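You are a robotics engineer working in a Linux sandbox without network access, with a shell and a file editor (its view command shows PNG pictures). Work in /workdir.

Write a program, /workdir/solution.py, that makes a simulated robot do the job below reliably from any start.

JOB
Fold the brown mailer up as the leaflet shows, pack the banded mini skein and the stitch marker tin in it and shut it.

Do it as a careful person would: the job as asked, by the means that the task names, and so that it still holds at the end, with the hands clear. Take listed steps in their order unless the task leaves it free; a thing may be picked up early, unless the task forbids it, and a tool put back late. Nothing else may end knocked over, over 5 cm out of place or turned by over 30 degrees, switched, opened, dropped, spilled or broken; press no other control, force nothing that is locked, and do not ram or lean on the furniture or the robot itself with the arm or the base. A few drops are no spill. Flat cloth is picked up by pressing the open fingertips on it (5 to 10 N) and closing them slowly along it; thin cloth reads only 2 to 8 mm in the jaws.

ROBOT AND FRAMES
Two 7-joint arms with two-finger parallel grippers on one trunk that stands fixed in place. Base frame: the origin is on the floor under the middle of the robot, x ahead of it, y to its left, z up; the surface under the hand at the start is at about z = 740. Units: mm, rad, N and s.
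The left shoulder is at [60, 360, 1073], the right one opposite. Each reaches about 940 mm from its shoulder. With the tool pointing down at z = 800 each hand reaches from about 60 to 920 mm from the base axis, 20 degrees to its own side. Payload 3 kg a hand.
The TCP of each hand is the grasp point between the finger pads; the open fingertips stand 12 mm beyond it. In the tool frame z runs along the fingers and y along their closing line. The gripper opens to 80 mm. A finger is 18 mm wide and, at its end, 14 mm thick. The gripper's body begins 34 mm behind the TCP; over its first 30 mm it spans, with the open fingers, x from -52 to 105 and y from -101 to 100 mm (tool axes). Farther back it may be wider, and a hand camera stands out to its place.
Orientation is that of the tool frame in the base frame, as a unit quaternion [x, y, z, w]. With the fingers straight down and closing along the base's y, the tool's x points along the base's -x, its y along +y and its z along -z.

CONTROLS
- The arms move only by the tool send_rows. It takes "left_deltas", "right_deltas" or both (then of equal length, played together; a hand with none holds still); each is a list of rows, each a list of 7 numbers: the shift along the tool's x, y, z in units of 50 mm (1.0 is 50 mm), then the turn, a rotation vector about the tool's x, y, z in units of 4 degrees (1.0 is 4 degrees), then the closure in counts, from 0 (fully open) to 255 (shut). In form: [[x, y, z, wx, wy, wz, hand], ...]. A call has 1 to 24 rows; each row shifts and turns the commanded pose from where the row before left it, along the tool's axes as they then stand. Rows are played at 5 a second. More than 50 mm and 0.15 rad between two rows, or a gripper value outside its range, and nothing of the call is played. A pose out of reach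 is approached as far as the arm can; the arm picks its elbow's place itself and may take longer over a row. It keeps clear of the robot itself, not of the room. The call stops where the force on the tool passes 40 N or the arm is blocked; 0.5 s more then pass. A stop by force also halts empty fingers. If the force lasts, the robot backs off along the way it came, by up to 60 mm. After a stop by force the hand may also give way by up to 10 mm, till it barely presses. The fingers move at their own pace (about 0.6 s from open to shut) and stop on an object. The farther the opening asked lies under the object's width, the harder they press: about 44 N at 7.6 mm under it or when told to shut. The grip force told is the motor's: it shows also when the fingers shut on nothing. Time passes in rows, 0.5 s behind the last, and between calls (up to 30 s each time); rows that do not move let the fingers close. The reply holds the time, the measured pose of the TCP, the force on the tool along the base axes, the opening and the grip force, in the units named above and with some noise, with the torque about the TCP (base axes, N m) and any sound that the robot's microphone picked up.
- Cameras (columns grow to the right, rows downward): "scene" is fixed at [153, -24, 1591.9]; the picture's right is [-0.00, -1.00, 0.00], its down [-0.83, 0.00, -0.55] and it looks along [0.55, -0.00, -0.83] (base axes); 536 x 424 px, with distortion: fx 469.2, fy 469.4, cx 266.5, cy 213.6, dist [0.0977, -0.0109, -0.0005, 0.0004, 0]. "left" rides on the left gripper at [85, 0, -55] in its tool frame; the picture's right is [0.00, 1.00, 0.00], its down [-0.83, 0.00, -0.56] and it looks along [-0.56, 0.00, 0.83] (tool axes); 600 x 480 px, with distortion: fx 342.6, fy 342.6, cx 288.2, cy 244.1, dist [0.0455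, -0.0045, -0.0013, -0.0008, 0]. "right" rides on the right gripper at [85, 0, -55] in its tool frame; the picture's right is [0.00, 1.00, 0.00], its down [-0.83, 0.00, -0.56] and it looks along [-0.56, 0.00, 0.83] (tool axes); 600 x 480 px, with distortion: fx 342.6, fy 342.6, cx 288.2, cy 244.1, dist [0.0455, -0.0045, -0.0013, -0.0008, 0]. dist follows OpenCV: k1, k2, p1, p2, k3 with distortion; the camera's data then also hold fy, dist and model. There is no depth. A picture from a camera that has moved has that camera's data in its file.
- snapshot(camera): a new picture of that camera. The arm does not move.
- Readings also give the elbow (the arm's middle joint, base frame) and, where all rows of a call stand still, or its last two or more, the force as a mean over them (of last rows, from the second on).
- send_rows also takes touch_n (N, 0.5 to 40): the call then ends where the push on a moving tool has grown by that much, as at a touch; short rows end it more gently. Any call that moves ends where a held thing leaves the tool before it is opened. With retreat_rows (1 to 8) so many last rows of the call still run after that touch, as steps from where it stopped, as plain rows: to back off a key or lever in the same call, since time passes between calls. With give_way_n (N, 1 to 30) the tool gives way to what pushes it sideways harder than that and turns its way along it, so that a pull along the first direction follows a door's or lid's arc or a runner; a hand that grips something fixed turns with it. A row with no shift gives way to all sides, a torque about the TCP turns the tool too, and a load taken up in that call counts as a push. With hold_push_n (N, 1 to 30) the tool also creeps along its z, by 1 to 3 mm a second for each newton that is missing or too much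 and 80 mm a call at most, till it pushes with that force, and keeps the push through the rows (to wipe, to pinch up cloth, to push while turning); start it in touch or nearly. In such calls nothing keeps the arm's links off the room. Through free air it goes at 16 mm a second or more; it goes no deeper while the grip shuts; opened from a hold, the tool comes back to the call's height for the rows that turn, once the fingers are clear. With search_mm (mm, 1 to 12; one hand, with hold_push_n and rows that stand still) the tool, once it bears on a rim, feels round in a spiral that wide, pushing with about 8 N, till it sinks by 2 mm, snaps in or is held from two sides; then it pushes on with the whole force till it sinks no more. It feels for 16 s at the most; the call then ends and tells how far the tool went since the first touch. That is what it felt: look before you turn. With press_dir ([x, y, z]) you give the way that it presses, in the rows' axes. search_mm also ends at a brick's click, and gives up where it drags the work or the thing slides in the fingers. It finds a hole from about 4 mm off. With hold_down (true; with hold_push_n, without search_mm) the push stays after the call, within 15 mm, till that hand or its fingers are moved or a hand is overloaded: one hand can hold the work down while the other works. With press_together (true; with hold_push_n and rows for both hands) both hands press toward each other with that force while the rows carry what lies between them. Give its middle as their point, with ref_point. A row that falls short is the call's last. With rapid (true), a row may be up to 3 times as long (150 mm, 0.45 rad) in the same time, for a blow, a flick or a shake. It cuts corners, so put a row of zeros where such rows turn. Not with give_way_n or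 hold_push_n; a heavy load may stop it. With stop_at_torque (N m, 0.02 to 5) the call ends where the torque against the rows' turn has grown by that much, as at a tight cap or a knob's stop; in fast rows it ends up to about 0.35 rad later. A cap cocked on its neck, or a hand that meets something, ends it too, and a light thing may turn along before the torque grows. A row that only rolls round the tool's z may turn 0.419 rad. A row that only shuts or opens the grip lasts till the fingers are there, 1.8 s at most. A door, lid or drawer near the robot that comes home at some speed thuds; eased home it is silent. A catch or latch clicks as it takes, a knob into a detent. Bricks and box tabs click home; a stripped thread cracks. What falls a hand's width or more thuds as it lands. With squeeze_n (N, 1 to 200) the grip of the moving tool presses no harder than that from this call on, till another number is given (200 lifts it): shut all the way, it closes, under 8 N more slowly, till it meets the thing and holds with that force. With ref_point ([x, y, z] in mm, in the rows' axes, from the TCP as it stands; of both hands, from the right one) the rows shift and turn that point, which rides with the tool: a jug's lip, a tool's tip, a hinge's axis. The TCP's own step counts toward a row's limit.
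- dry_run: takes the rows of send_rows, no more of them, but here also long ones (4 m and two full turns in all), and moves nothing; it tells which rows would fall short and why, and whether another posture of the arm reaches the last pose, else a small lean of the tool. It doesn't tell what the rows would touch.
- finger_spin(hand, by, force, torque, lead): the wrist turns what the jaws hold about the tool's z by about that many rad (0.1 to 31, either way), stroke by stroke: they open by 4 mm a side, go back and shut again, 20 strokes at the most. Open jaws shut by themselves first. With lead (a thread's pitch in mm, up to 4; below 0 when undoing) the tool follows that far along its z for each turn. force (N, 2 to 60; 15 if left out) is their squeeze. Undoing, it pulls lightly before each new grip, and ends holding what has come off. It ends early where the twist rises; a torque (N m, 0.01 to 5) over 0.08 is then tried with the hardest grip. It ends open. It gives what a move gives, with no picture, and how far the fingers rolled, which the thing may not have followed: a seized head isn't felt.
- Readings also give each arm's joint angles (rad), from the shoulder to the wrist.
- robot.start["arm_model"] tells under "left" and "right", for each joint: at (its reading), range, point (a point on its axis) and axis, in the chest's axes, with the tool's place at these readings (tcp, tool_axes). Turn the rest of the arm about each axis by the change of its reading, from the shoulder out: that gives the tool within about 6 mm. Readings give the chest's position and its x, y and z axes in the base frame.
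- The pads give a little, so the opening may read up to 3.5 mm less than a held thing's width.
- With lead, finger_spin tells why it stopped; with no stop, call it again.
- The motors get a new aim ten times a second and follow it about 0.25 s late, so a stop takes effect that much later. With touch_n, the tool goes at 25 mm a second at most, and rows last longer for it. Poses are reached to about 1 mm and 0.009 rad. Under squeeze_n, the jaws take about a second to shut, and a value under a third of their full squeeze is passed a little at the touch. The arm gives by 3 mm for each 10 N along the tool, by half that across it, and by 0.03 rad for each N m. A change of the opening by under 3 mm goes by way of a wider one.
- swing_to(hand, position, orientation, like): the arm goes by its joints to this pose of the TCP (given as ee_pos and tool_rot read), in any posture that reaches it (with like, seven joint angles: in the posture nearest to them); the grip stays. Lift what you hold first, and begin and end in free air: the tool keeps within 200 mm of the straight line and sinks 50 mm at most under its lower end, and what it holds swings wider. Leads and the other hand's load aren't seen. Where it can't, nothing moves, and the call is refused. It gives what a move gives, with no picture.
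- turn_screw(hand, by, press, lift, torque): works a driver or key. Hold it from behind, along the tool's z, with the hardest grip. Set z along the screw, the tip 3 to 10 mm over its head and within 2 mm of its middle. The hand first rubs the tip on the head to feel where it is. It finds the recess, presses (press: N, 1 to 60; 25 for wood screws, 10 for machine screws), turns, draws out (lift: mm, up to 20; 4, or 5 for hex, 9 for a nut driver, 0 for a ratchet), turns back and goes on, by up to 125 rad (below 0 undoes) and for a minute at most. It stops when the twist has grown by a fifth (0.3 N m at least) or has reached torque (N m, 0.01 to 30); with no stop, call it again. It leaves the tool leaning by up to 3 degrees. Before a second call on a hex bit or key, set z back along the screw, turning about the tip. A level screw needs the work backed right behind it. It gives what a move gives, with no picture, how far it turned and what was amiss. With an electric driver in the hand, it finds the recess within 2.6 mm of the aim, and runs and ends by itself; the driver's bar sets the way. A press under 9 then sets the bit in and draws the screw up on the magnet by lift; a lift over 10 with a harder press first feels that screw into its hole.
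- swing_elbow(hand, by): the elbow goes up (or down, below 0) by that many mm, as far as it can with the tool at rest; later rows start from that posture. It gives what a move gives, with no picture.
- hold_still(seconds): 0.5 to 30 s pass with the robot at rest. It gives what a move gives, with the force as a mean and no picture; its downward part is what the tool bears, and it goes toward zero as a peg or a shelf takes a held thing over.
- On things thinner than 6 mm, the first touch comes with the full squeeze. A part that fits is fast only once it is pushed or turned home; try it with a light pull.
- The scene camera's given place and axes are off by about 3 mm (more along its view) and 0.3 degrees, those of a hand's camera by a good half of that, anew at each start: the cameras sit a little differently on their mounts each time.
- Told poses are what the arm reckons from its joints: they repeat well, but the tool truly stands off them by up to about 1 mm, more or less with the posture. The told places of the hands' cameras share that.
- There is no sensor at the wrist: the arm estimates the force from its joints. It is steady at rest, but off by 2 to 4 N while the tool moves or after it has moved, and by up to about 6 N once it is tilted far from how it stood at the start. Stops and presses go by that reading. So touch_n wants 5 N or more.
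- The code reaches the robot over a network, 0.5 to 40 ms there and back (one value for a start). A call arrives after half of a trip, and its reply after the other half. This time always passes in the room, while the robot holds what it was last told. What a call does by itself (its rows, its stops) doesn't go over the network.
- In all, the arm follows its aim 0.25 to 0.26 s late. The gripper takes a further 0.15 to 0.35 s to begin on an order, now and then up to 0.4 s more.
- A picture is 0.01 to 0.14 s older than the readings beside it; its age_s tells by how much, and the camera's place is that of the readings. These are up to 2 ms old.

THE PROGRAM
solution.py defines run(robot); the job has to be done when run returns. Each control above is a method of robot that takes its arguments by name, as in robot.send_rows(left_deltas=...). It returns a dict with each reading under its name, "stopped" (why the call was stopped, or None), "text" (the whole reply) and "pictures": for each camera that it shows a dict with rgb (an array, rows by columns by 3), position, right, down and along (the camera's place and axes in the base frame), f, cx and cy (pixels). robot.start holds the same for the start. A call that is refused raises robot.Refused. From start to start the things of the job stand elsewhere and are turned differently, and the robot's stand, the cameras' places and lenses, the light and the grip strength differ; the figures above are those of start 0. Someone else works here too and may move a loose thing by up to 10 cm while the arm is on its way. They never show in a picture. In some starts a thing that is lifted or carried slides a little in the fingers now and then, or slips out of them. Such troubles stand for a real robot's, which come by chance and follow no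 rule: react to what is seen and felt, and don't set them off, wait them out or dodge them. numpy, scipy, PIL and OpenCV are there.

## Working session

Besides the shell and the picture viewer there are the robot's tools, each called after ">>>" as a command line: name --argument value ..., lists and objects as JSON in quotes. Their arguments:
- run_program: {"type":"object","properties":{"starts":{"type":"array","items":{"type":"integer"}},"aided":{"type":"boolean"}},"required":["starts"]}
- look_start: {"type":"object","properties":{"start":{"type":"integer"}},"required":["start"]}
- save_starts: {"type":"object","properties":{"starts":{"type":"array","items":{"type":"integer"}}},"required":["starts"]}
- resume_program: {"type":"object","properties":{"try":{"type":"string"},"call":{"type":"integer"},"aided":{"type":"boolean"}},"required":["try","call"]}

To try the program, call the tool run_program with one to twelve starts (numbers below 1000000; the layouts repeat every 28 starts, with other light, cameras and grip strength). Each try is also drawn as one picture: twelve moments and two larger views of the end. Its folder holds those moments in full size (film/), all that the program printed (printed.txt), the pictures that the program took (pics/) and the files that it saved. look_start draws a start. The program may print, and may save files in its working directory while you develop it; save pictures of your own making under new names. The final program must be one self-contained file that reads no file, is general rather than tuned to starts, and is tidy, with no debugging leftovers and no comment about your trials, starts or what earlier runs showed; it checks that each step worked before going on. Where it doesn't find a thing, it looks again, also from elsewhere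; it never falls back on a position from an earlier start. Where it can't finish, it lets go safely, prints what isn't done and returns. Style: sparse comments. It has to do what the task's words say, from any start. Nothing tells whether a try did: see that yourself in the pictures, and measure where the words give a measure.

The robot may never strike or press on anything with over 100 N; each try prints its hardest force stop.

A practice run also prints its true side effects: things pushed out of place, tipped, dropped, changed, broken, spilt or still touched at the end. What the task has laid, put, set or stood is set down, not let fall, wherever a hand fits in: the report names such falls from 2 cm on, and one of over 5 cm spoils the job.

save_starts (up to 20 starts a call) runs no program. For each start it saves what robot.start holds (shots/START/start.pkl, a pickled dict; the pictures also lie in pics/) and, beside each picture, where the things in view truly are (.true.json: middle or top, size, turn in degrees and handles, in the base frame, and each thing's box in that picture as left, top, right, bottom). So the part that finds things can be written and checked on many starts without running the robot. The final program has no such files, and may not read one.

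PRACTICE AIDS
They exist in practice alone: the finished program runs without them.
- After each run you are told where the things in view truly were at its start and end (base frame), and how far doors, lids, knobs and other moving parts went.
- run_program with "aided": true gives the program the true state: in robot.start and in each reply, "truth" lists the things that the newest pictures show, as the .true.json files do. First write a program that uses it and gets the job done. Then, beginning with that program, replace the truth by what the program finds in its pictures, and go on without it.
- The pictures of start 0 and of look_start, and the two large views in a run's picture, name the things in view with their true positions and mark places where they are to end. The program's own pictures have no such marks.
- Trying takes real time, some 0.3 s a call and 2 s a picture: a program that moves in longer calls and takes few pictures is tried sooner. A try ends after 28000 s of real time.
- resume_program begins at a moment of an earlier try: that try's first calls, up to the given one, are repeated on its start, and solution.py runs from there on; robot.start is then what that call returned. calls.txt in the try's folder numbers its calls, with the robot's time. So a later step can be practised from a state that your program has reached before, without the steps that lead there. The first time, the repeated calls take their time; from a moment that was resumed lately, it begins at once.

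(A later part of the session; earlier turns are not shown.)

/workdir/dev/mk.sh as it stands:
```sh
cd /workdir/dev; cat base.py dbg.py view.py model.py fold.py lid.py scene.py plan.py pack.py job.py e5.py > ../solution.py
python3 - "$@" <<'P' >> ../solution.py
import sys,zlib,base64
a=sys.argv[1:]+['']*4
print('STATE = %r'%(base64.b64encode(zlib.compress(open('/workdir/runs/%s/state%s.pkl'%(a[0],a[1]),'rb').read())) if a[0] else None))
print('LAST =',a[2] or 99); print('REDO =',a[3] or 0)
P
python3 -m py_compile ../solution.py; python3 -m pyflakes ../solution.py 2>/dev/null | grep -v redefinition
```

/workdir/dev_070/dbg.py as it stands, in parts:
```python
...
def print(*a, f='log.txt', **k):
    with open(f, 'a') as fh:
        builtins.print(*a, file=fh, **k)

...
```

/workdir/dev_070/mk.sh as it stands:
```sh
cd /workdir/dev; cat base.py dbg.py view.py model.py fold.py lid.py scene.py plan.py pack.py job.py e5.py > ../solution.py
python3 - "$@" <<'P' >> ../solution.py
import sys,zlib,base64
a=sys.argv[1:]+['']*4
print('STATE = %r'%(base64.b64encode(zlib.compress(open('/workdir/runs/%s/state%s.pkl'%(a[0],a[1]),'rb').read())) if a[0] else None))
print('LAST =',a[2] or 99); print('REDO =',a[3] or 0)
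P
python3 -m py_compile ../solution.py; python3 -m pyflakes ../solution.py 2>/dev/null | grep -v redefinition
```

View /tmp/m.png

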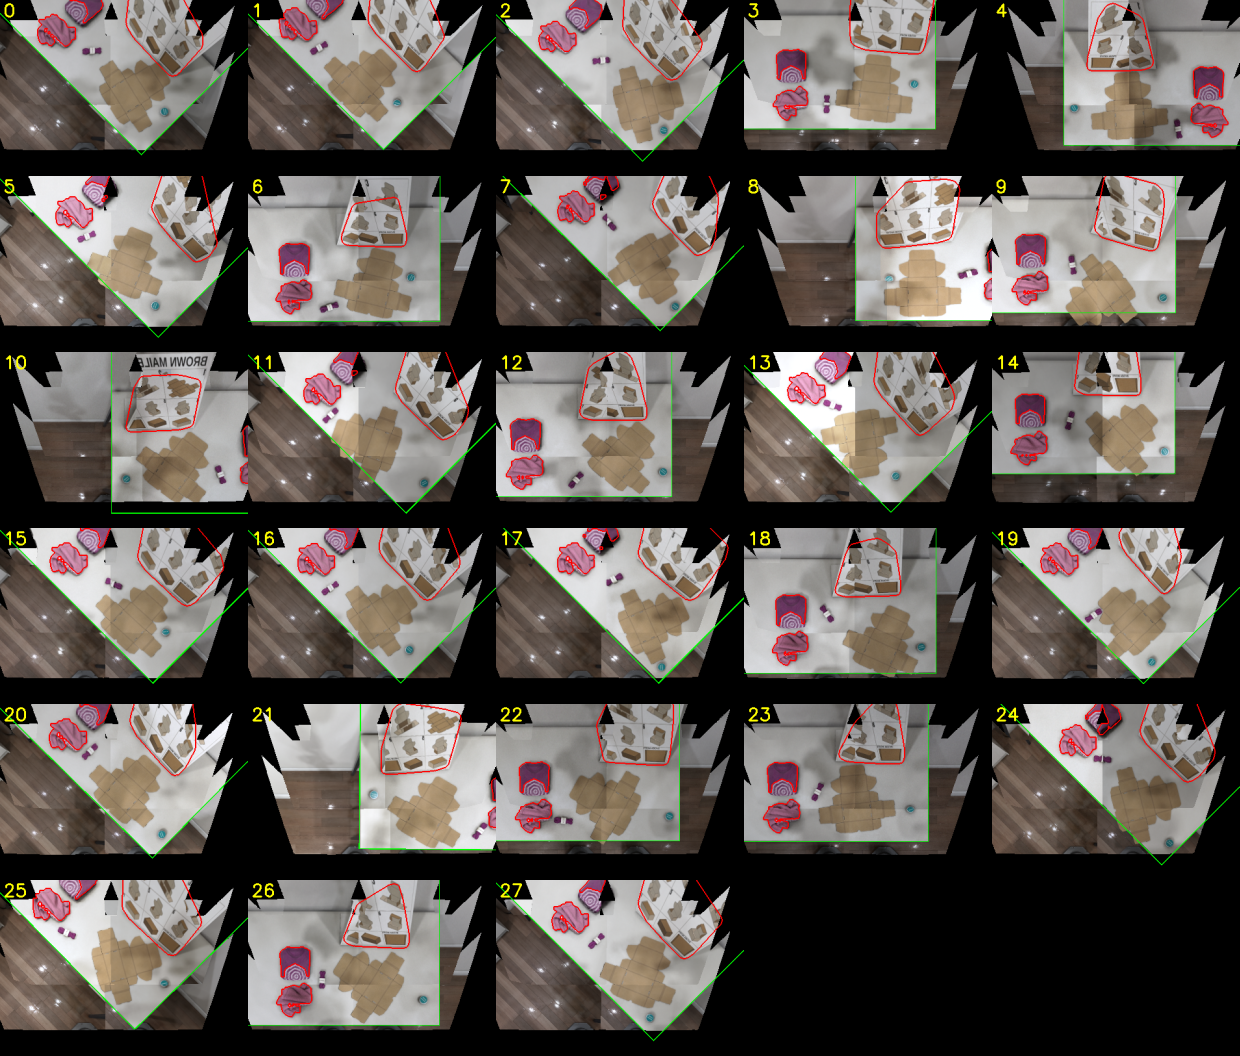

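```bash
cd /workdir/dev; rm /tmp/plan{2,19,24,27,0,7,15}.pkl; (python3 pk7.py 0 & python3 pk7.py 1; wait) | sort -n | grep "^\(0\|2\|19\|24\|27\|7\|15\) "; cat fold.py lid.py
```

```text
0 | skein [-356  303] l 120 -> l 28 to [-362  274] 5 / 12 clr 53 (1s) | tin [138   0] r 153 -> r 2 to [235 164] 1 / 1 clr 47 (0s)
2 | skein [-301  254] l 10 | tin [ 135 -115] r 19 -> r 18 to [275 170] 1 / 1 clr 52 (0s)
7 | skein [-269  346] l 529 -> l 28 to [-322  280] 5 / 11 clr 49 (1s) | tin [ 204 -106] r 31 -> r 29 to [327 145] 0 / 0 clr 49 (0s)
15 | skein [-258  290] r 307 -> l 26 to [-399  253] 5 / 11 clr 51 (1s) | tin [101  43] r 294 -> r 1 to [227 163] 1 / 1 clr 45 (0s)
19 | skein [-309   92] l 6 -> l 1 to [-374  192] 3 / 7 clr 50 (1s) | tin [  91 -143] r 22 -> r 20 to [259 168] 1 / 0 clr 50 (0s)
24 | skein [-273  291] l 279 -> l 30 to [-272  271] 3 / 9 clr 71 (1s) | tin [ 199 -158] l 36 -> l 36 to [-270  142] 3 / 2 clr 21 (0s)
27 | skein [-337  249] l 8 | tin [  58 -172] l 20 -> l 19 to [-200  216] 5 / 7 clr 33 (0s)

FRONT, BACK, LID, TUCK = -54., 54., 121., 225.5
LIFTED = 10
PIVOT = A([0, 41, 0.])
BLOCK_SIDE, CAMERA_SIDE = (-9, 0, TIP), (9, 0, TIP)


def tilted(deg):
    return rot('y', deg) @ down(270)


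class Folder:
    def __init__(self, arms):
        self.a = arms

    def press(self, h, M, xy, R, force=18):
        a = self.a
        z = 3 + 9 * abs(R[2, 0])
        a.move(h, M.at([*xy, z + 12], R, 80), M.at([*xy, z + 4], R))
        if not a.move(h, M.at([*xy, z - 5], R), step=.8, touch_n=6):
            raise Trouble('no touch')
        p, R = a.aim[h]
        a.move(h, *[(p, R, None)] * 4, hold_push_n=force, hold_down=True, press_dir=list(map(float, -R[2])))
        a.sync(h)

    def let_go(self, h, by=(0, 0, 25)):
        self.a.shift(h, A(by, float))
        self.a.sync(h)

    def buckle(self, M, ends, raised, top=50, bite=2.2):
        """Lifts two opposite flaps off the table by their edges; ends maps a hand to (hinge, outward, length, R, face)."""
        a, floor = self.a, dict.fromkeys(HANDS, 6)

        def at(h, dr, angle=0, z=None):
            hinge, out, length, R, face = ends[h]
            r = length + dr
            return M.at([*(A(hinge) + A(out) * r * cos(angle)), r * sin(angle) + (floor[h] if z is None else z)], R, 0, face)
        flat = [h for h in HANDS if raised[h] < LIFTED]
        a.play({h: [at(h, 9, 0, 60), at(h, 9, 0, 12), at(h, 9, 0, 4)] for h in HANDS})
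        for h in flat:
            floor[h] = a.feel_table(h) + .4
        for h in flat:
            stop = {k: -ends[k][2] * (1 - cos(1.15 * raised[k])) - bite for k in HANDS}
            a.play({k: [at(k, d) for d in (9, 9, 6, 4, *np.linspace(2.5, stop[k], 9))] for k in HANDS})
            arc = top * A([.03, .08, .15, .23, .31, .4, .5, .6, .7, .8, .9, 1, 1, 1])
            a.move(h, *[at(h, -bite, t) for t in arc], at(h, 6, top), at(h, 12, 25), at(h, 9, 0, 6))
            floor[h], raised = 6, {**raised, h: 20}
        a.play({h: [at(h, 9), at(h, 12, 0, 45)] for h in HANDS})

    def start_walls(self, M, front, tuck):
        ends = {'left': ((-26, FRONT), (0, -1), 67.5, down(270), BLOCK_SIDE),
                'right': ((-26, TUCK), (0, 1), 58.5, down(270), CAMERA_SIDE)}
        self.a.play({'left': [M.at([-150, -140, 120], down(230), 0)], 'right': [M.at([80, 250, 120], down(300), 0)]})
        self.buckle(M, ends, {'left': front, 'right': tuck})

    def pinch(self, h, squeeze=200):
        if not 1.2 < self.a.jaws(h, 0, squeeze_n=squeeze) < 5:
            raise Trouble('the card is not between the fingers')

    def scoop(self, h, at, angles, gap):
        """Stands a lifted flap up with one finger, brings the other finger to it and grips it."""
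        self.a.move(h, *[at(t, gap) for t in angles], step=8)
        self.a.move(h, *[at(angles[-1], g) for g in range(gap - 6, 13, -6)])
        self.pinch(h, 15)

    def on_wall(self, h, M, angle, r=None):
        """The pose in which the left hand bears on the front wall, or the right on the back wall, at that angle."""
        out, r = SIDE[h], r or np.interp(angle, [30, 60, 160], [56, 60, 50])
        R = down(90 * out, np.interp(angle, [12, 45, 140, 160], [27, 42, 42, 23]))
        return M.at([-26, out * (54 + r * cos(angle) + 1.5 * sin(angle)), r * sin(angle) + 1.5 - 1.5 * cos(angle)], R, 0, BLOCK_SIDE)

    def fold_front(self, M):
        a = self.a
        R = down(90, 28)
        a.play({'right': [M.at([0, 200, 110], down(0), 80), M.at([22, 16, 60], R)],
                'left': [M.at([-26, -145, 40], down(270, 20)), self.on_wall('left', M, 7, 76)]})
        self.press('right', M, (22, 16), R, 14)
        a.move('left', self.on_wall('left', M, 9, 64), self.on_wall('left', M, 12, 56), step=4)
        a.move('left', *[self.on_wall('left', M, t) for t in (*range(15, 45, 3), *range(45, 136, 9))])
        a.move('left', *[self.on_wall('left', M, t) for t in range(138, 157, 2)])
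        self.let_go('right')

    def prop_front(self, M):
        self.a.move('left', M.at([-26, -145, 60], down(270, 20), 0), *[self.on_wall('left', M, t) for t in range(45, 96, 10)])

    def pull_back(self, M):
        a, x = self.a, -10
        G = down(0)
        a.move('right', M.at([x, 150, 60], down(90, 10), 70), M.at([x, 255, 70], G), M.at([x, 255, 6], G))
        self.scoop('right', lambda t, gap: M.at([x, TUCK + 61 * cos(t) - gap / 2, 60 * sin(t) - 15], G, gap), (21, 27, 33, 40, 50, 60, 72, 82), 70)
        path = []
        for back in range(0, 91, 5):
            lid = back + min(15, 8 + back)
            path.append(M.at([x, BACK + 67 * cos(back) + 104.5 * cos(lid), 45 + 67 * sin(back) + 104.5 * sin(lid)], G))
        a.move('right', *path[:8])
        a.move('right', *path[8:])
        a.wait(2)
        a.move('right', *path[:10:-1])
        a.jaws('right', 50)
        a.shift('right', UP * 40)

    def fold_back(self, M, front):
        a, x = self.a, -26

        def both(*pairs):
            a.play({h: [self.on_wall(h, M, t[i]) for t in pairs] for i, h in enumerate(HANDS)})
        a.move('right', M.at([x, 230, 250], down(45), 0), M.at([x, 295, 190], down(90)), M.at([x, 295, 30], down(90)), M.at([x, 195, 25], down(90, 15)), M.at([x, 150, 25], down(90, 30)))
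        a.move('right', *[self.on_wall('right', M, t) for t in (40, 50, 60, 70, 80, 90)], step=15)
        both((front, 95), (min(front, 135), 115), (125, 125), (118, 134))
        both(*[(118, t) for t in range(135, 144)])
        a.wait(6)
        both((115, 135), (112, 125), (105, 110), (95, 95), (80, 80), (65, 60), (55, 45))
        a.play({'left': [M.at([x, -115, 60], down(270, 30)), M.at([-80, -130, 110], down(240, 10))],
                'right': [M.at([x, 170, 35], down(90, 35)), M.at([200, 180, 70], down(60))]})

    def start_sides(self, M, raised):
        a = self.a
        a.play({h: [M.of(h).at([250, -20, 100], down(0), 0)] for h in HANDS})
        self.buckle(M, {h: ((SIDE[h] * 167.1, 0), (SIDE[h], 0), 64.5, down(90 - 90 * SIDE[h]), BLOCK_SIDE) for h in HANDS}, raised)

    def hold_front(self, h, M, goal, x=30):
        """Grips the front wall and draws the mailer by it to the goal."""
        a, M = self.a, M.of(h)
        R = down(0, 22)
        a.move(h, M.at([x + 30, -110, 110], R, 36), M.at([x + 20, -62, 90], R), M.at([x, -60, 44], R), M.at([x, -54, 38], R))
        self.pinch(h)
        a.move(h, goal.of(h).at([x, -54, 38], R), step=12)

    def drop_front(self, h, M):
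        a, M = self.a, M.of(h)
        a.jaws(h, 30)
        a.move(h, M.at([50, -58, 100], down(0, 22)), M.at([200, -90, 120], down(0)))

    def fold_ears(self, h, M):
        a, M = self.a, M.of(h)
        R = down(180, -55)
        way = [M.at([240, -80, 130], down(0), 56), M.at([240, -80, 130], down(270)), M.at([220, -20, 100], down(180, -20)), M.at([160, 20, 45], R)]
        a.move(h, *way, M.at([155, 46, 22], R))
        a.move(h, *[M.at([x, y, 18], R) for x, y in ((124, 46), (124, 14), (120, -6), (114, -20))], step=12)
        a.move(h, M.at([124, 0, 18], R), M.at([155, 0, 22], R), M.at([158, -100, 22], R, 0))
        a.move(h, *[M.at([x, -y, 18], R) for x, y in ((124, 100), (124, 55), (120, 35), (114, 22))], step=12)
        a.move(h, M.at([150, -20, 22], R))
        a.move(h, M.at([150, 0, 22], R, 80))
        a.move(h, M.at([118, 0, 18], R), step=12)
        a.jaws(h, 30)
        a.move(h, M.at([72, 0, 18], R), step=8)
        a.jaws(h, 58)
        a.wait(5)
        a.jaws(h, 30)
        a.move(h, M.at([140, 0, 22], R), step=20)
        a.move(h, *way[::-1])

    def raise_side(self, h, M):
        a, M = self.a, M.of(h)
        G, outer = tilted(15), (0, -25, TIP)
        a.move(h, M.at([250, -20, 90], down(0), 50), M.at([245, -6, 70], G, 50, outer), M.at([245, -6, 5], G, 50, outer))
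        self.scoop(h, lambda t, gap: M.at([167 + 63 * cos(t), -6, 63 * sin(t) - 13], G, gap, (0, -gap / 2, TIP)), (17, 24, 32, 40, 50, 60, 72), 50)
        path = []
        for wall in range(0, 91, 6):
            flap = np.interp(wall, [0, 90], [75, 88])
            top = (wall + flap) / 2
            path.append(M.at([93.3 + 67 * cos(wall) + 6.8 * cos(top) + 46 * cos(flap), -6,
                              2 + 67 * sin(wall) + 6.8 * sin(top) + 46 * sin(flap)], tilted(90 - flap)))
        a.move(h, *path[:8])
        a.move(h, *path[8:])
        a.wait(2)
        a.move(h, *path[:9:-1])
        a.jaws(h, 50, squeeze_n=200)
        a.shift(h, UP * 35)

    def roll_side(self, h, M, first, lid, sprung):
        """Rolls the raised side over the ears and locks it; the other hand begins on the front wall."""
        a, M = self.a, M.of(h)

        def inner(x, z):
            return M.at([x, -6, z], tilted(20), 50, (0, 25, TIP))

        def outer(z, tilt, gap):
            return M.at([96, -6, z], tilted(tilt), gap, (0, -gap / 2, TIP))
        a.move(h, inner(215, 145), inner(215, 95), inner(185, 95))
        a.move(h, inner(140, 100), inner(108, 91), step=12)
        if sprung:
            a.move(h, inner(100, 64), outer(47, 20, 50), outer(42, 15, 40), outer(36, 10, 31), step=5)
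        else:
            a.move(h, inner(92, 86), inner(76, 78), step=4)
            a.move(h, outer(56, 20, 50), step=8)
        # The free hand props the back wall up for the first side, and keeps the box from tipping for the second.
        o, N, R = OTHER[h], M.of(OTHER[h]), down(0, 55) if first else down(-40, 35)
        a.jaws(o, 30)
        a.leave(o, N.at([70, -58, 100], down(0, 22)), N.at([175, -30, 125], R, 80) if first else N.at([83, -35, 110], R))
        if first:
            a.move(o, N.at([175, 110, 125], R), N.at([120, 110, 118], R))
            a.move(o, N.at([120, 17 + 49.5 * np.tan(np.radians(2.5 - lid)), 118], R), step=4)
        else:
            a.move(o, N.at([83, -35, 79], R, 0), step=8)
        if not sprung:
            a.move(h, outer(46, 10, 45), outer(41, 5, 39), outer(36, 0, 33), step=3)
        a.move(h, outer(31, 0, 27), step=3)
        a.move(h, M.at([90, -6, 29], tilted(0), 0), step=3, squeeze_n=200)
        self.lock(h, M, first)
        a.jaws(h, 30, squeeze_n=200)
        a.leave(h, M.at([90, -6, 110], tilted(0)))
        a.move(h, M.at([200, -60, 120], down(315)))
        way = [[125, 50, 120], [190, 50, 125]] if first else [[110, -50, 115]]
        a.move(o, *[N.at(p, R) for p in way], N.at([250, -20, 100], down(0)))

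    def lock(self, h, M, propped):
        """Closes the double wall, rocking it where the squeeze is not enough, and presses its tabs into their slots."""
        a = self.a
        a.clicks = 0
        for squeeze, wide, ease in ((3, 11, 4), (2, 0, 4), (4, 11, 0), (1, 0, -8), (3, 0, 0)):
            if a.jaws(h, 0, squeeze_n=200) > 35:
                raise Trouble('the inner wall is wedged across the fingers')
            for limit in (wide, 11, 11):
                if a.width(h) > limit:
                    z = M.local(a.point(h))[2]
                    a.move(h, *[M.at([90, -6, z + 18], tilted(t), 0, (0, 0, TIP - 18)) for t in (-10, -10, 3, 3, 0)], turn=3)
            a.jaws(h, 0, squeeze_n=squeeze)
            a.move(h, *[(*a.aim[h], None)] * 22, hold_push_n=30)
            home = a.clicks
            a.shift(h, UP * 10, step=3, touch_n=40)
            a.sync(h)
            if home:
                return
            if propped:
                a.shift(OTHER[h], M.R @ [0, ease, 0])
        if not a.clicks:
            raise Trouble('the tabs did not click')

HINGE = A([0, 54, 68.5])


class Closer(Folder):
    def on_lid(self, h, M, lid, p, R, gap=None, ref=(0, 0, TIP)):
        """p and R are given as if the lid stood upright on its hinge."""
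        return M.of(h).at(HINGE + rot('x', lid) @ A(p, float), rot('x', lid) @ R, gap, ref)

    def on_tuck(self, h, M, lid, tuck, off=0, gap=None):
        x, lean = (56, -65) if h == 'left' else (59, -80)
        p = A([x + off, 0, 104.5]) + rot('x', tuck) @ [0, 0, 30]
        return self.on_lid(h, M, lid, p, rot('x', tuck) @ down(180, lean), gap)

    def way_to_tuck(self, h, M):
        M = M.of(h)
        return [M.at([240, 0, 170], down(0), 44), M.at([230, 0, 200], down(270)), M.at([210, 50, 200], down(180, -20))]

    def take_tuck(self, h, M, lid, tuck):
        self.a.move(h, *self.way_to_tuck(h, M), *[self.on_tuck(h, M, lid, tuck, d) for d in (110, 0)])
        self.pinch(h)

    def drop_tuck(self, h, M, lid, tuck):
        self.a.jaws(h, 44)
        self.a.leave(h, self.on_tuck(h, M, lid, tuck, 110))
        self.a.move(h, *self.way_to_tuck(h, M)[::-1])

    def fold_wing(self, h, M, lid):
        a, R = self.a, down(0, 75)

        def push(wing, r=50):
            p = A([82.2, 0, 66]) + rot('z', -wing) @ [r - 14 * (wing > 90), 1.5, 0]
            return self.on_lid(h, M, lid, p, R, 50, (-9, 25 + 14 * (wing <= 90), TIP))

        def pinch(x, gap):
            return self.on_lid(h, M, lid, [x, 1.5, 66], R, gap, (-9, -gap / 2, TIP))
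        a.move(h, push(-10, 100), push(-20))
        a.move(h, *[push(w) for w in range(-10, 111, 6)])
        a.move(h, pinch(56, 40), step=4)
        a.move(h, *[pinch(x, g) for x, g in zip(np.linspace(54, 48, 7), np.linspace(36.6, 16.5, 7)) for _ in 'ab'])
        a.wait(5)
        a.move(h, *[pinch(x, g) for x, g in zip(np.linspace(48, 54, 5), np.linspace(20, 40, 5)) for _ in 'ab'])
        a.move(h, pinch(95, 40), step=8)
        a.leave(h, pinch(190, 40))

    def crease(self, M, lid, tuck):
        a = self.a

        def wing(off, gap):
            return self.on_lid('right', M, lid, [117 + off, 0, 58], down(0, 75), gap)
        if tuck > 42:
            self.take_tuck('left', M, lid, 56)
        else:
            a.move('right', wing(80, 60), wing(0, 60))
            self.pinch('right')
            self.take_tuck('left', M, lid, tuck)
            a.move('left', *[self.on_tuck('left', M, lid, t) for t in np.linspace(tuck, 102, 16)])
            a.wait(5)
            a.move('left', *[self.on_tuck('left', M, lid, t) for t in np.linspace(96, 56, 6)])
            a.jaws('right', 40)
            a.leave('right', wing(60, 40))
        self.fold_wing('right', M, lid)
        self.drop_tuck('left', M, lid, 56)

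    def lower(self, M, lid, wing):
        self.take_tuck('right', M, lid, 56)
        if wing < 75:
            self.fold_wing('left', M, lid)
        self.bend_hinge(M, lid, 56, 55)

    def reopen(self, M, lid, tuck):
        way = [M.of('left').at(p, down(0, 55), 0) for p in ([190, -50, 140], [105, -40, 90], [84, -40, 80])]
        self.a.move('left', *way, step=20)
        self.take_tuck('right', M, lid, tuck)
        self.bend_hinge(M, lid, tuck, 0)
        self.a.leave('left', *way[::-1])

    def bend_hinge(self, M, lid, tuck, beyond):
        """Swings the lid by its tuck flap so far that it springs back to about 30 degrees."""
        self.a.move('right', *[self.on_tuck('right', M, t, tuck) for t in np.linspace(lid, beyond, 20)])
        self.a.wait(5)
        self.a.move('right', *[self.on_tuck('right', M, t, tuck) for t in np.linspace(beyond, 34, 6)])
        self.drop_tuck('right', M, 34, tuck)

    def tuck_in(self, M, tucked):
        """Guides the tuck flap behind the front wall and presses the lid down; tells whether it went all the way."""
        a = self.a

        def push(lid, tuck, off=0):
            return M.at(HINGE + rot('x', lid) @ ([-15, 0, 104.5] + rot('x', tuck) @ [0, 1.5 + off, 34]), down(270, 25), 0, BLOCK_SIDE)

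        def cap(lid, off=0):
            rear, along = A([25, 56.5 + off, 58 + off]), rot('x', lid) @ UP
            d = HINGE + rot('x', lid) @ [25, 1.5, 0] - [25, 56.5, 58]
            d += along * (np.sqrt(76 ** 2 - d @ d + (d @ along) ** 2) - d @ along)
            return M.at(rear, rot('x', -np.degrees(np.arctan2(d[2], -d[1]))) @ down(0), 76, (0, -38, TIP))

        def both(*stops):
            a.play({'left': [push(*s) for s in stops], 'right': [cap(s[0] - max(0, 100 - s[1]) / 6) for s in stops]})
        if not tucked:
            a.play({'right': [M.at([170, 130, 150], down(0), 76), cap(28, 40), cap(28)],
                    'left': [M.at([-170, -50, 190], down(225, 15), 0), M.at([-70, -55, 200], down(270, 25)), push(31, 55, 20)]})
            both((31, 55, 8), (32, 55), (36, 57), (40, 60), (44, 64), *[(48, t) for t in range(70, 123, 4)])
            both(*[(t, 122) for t in range(50, 62, 2)], (62, 120), (64, 117), (66, 113))
            a.move('left', push(66, 100, 6), push(60, 90, 30), M.at([-150, -100, 150], down(240, 10)))
        else:
            a.move('right', M.at([170, 130, 150], down(0), 76), cap(70, 60), cap(70, 10))
        a.move('right', *[cap(t) for t in np.arange(66.8, 92.1, 1.2)])
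        a.wait(10)
        home = a.force('right')[2] < 12
        a.move('right', cap(85), cap(70, 10), cap(70, 60))
        return home
```

```bash
cd /workdir/dev; sh mk.sh; rm -rf ../dev_074; cp -r ../dev ../dev_074; python3 -c "
import random; random.seed(1); print([l+28*random.randint(100,30000) for l in (0,7,15,19,24,2,27,3,26,9)])"
```

```text
[126056, 525035, 780319, 738883, 703580, 60678, 236851, 110967, 457378, 700989]
```

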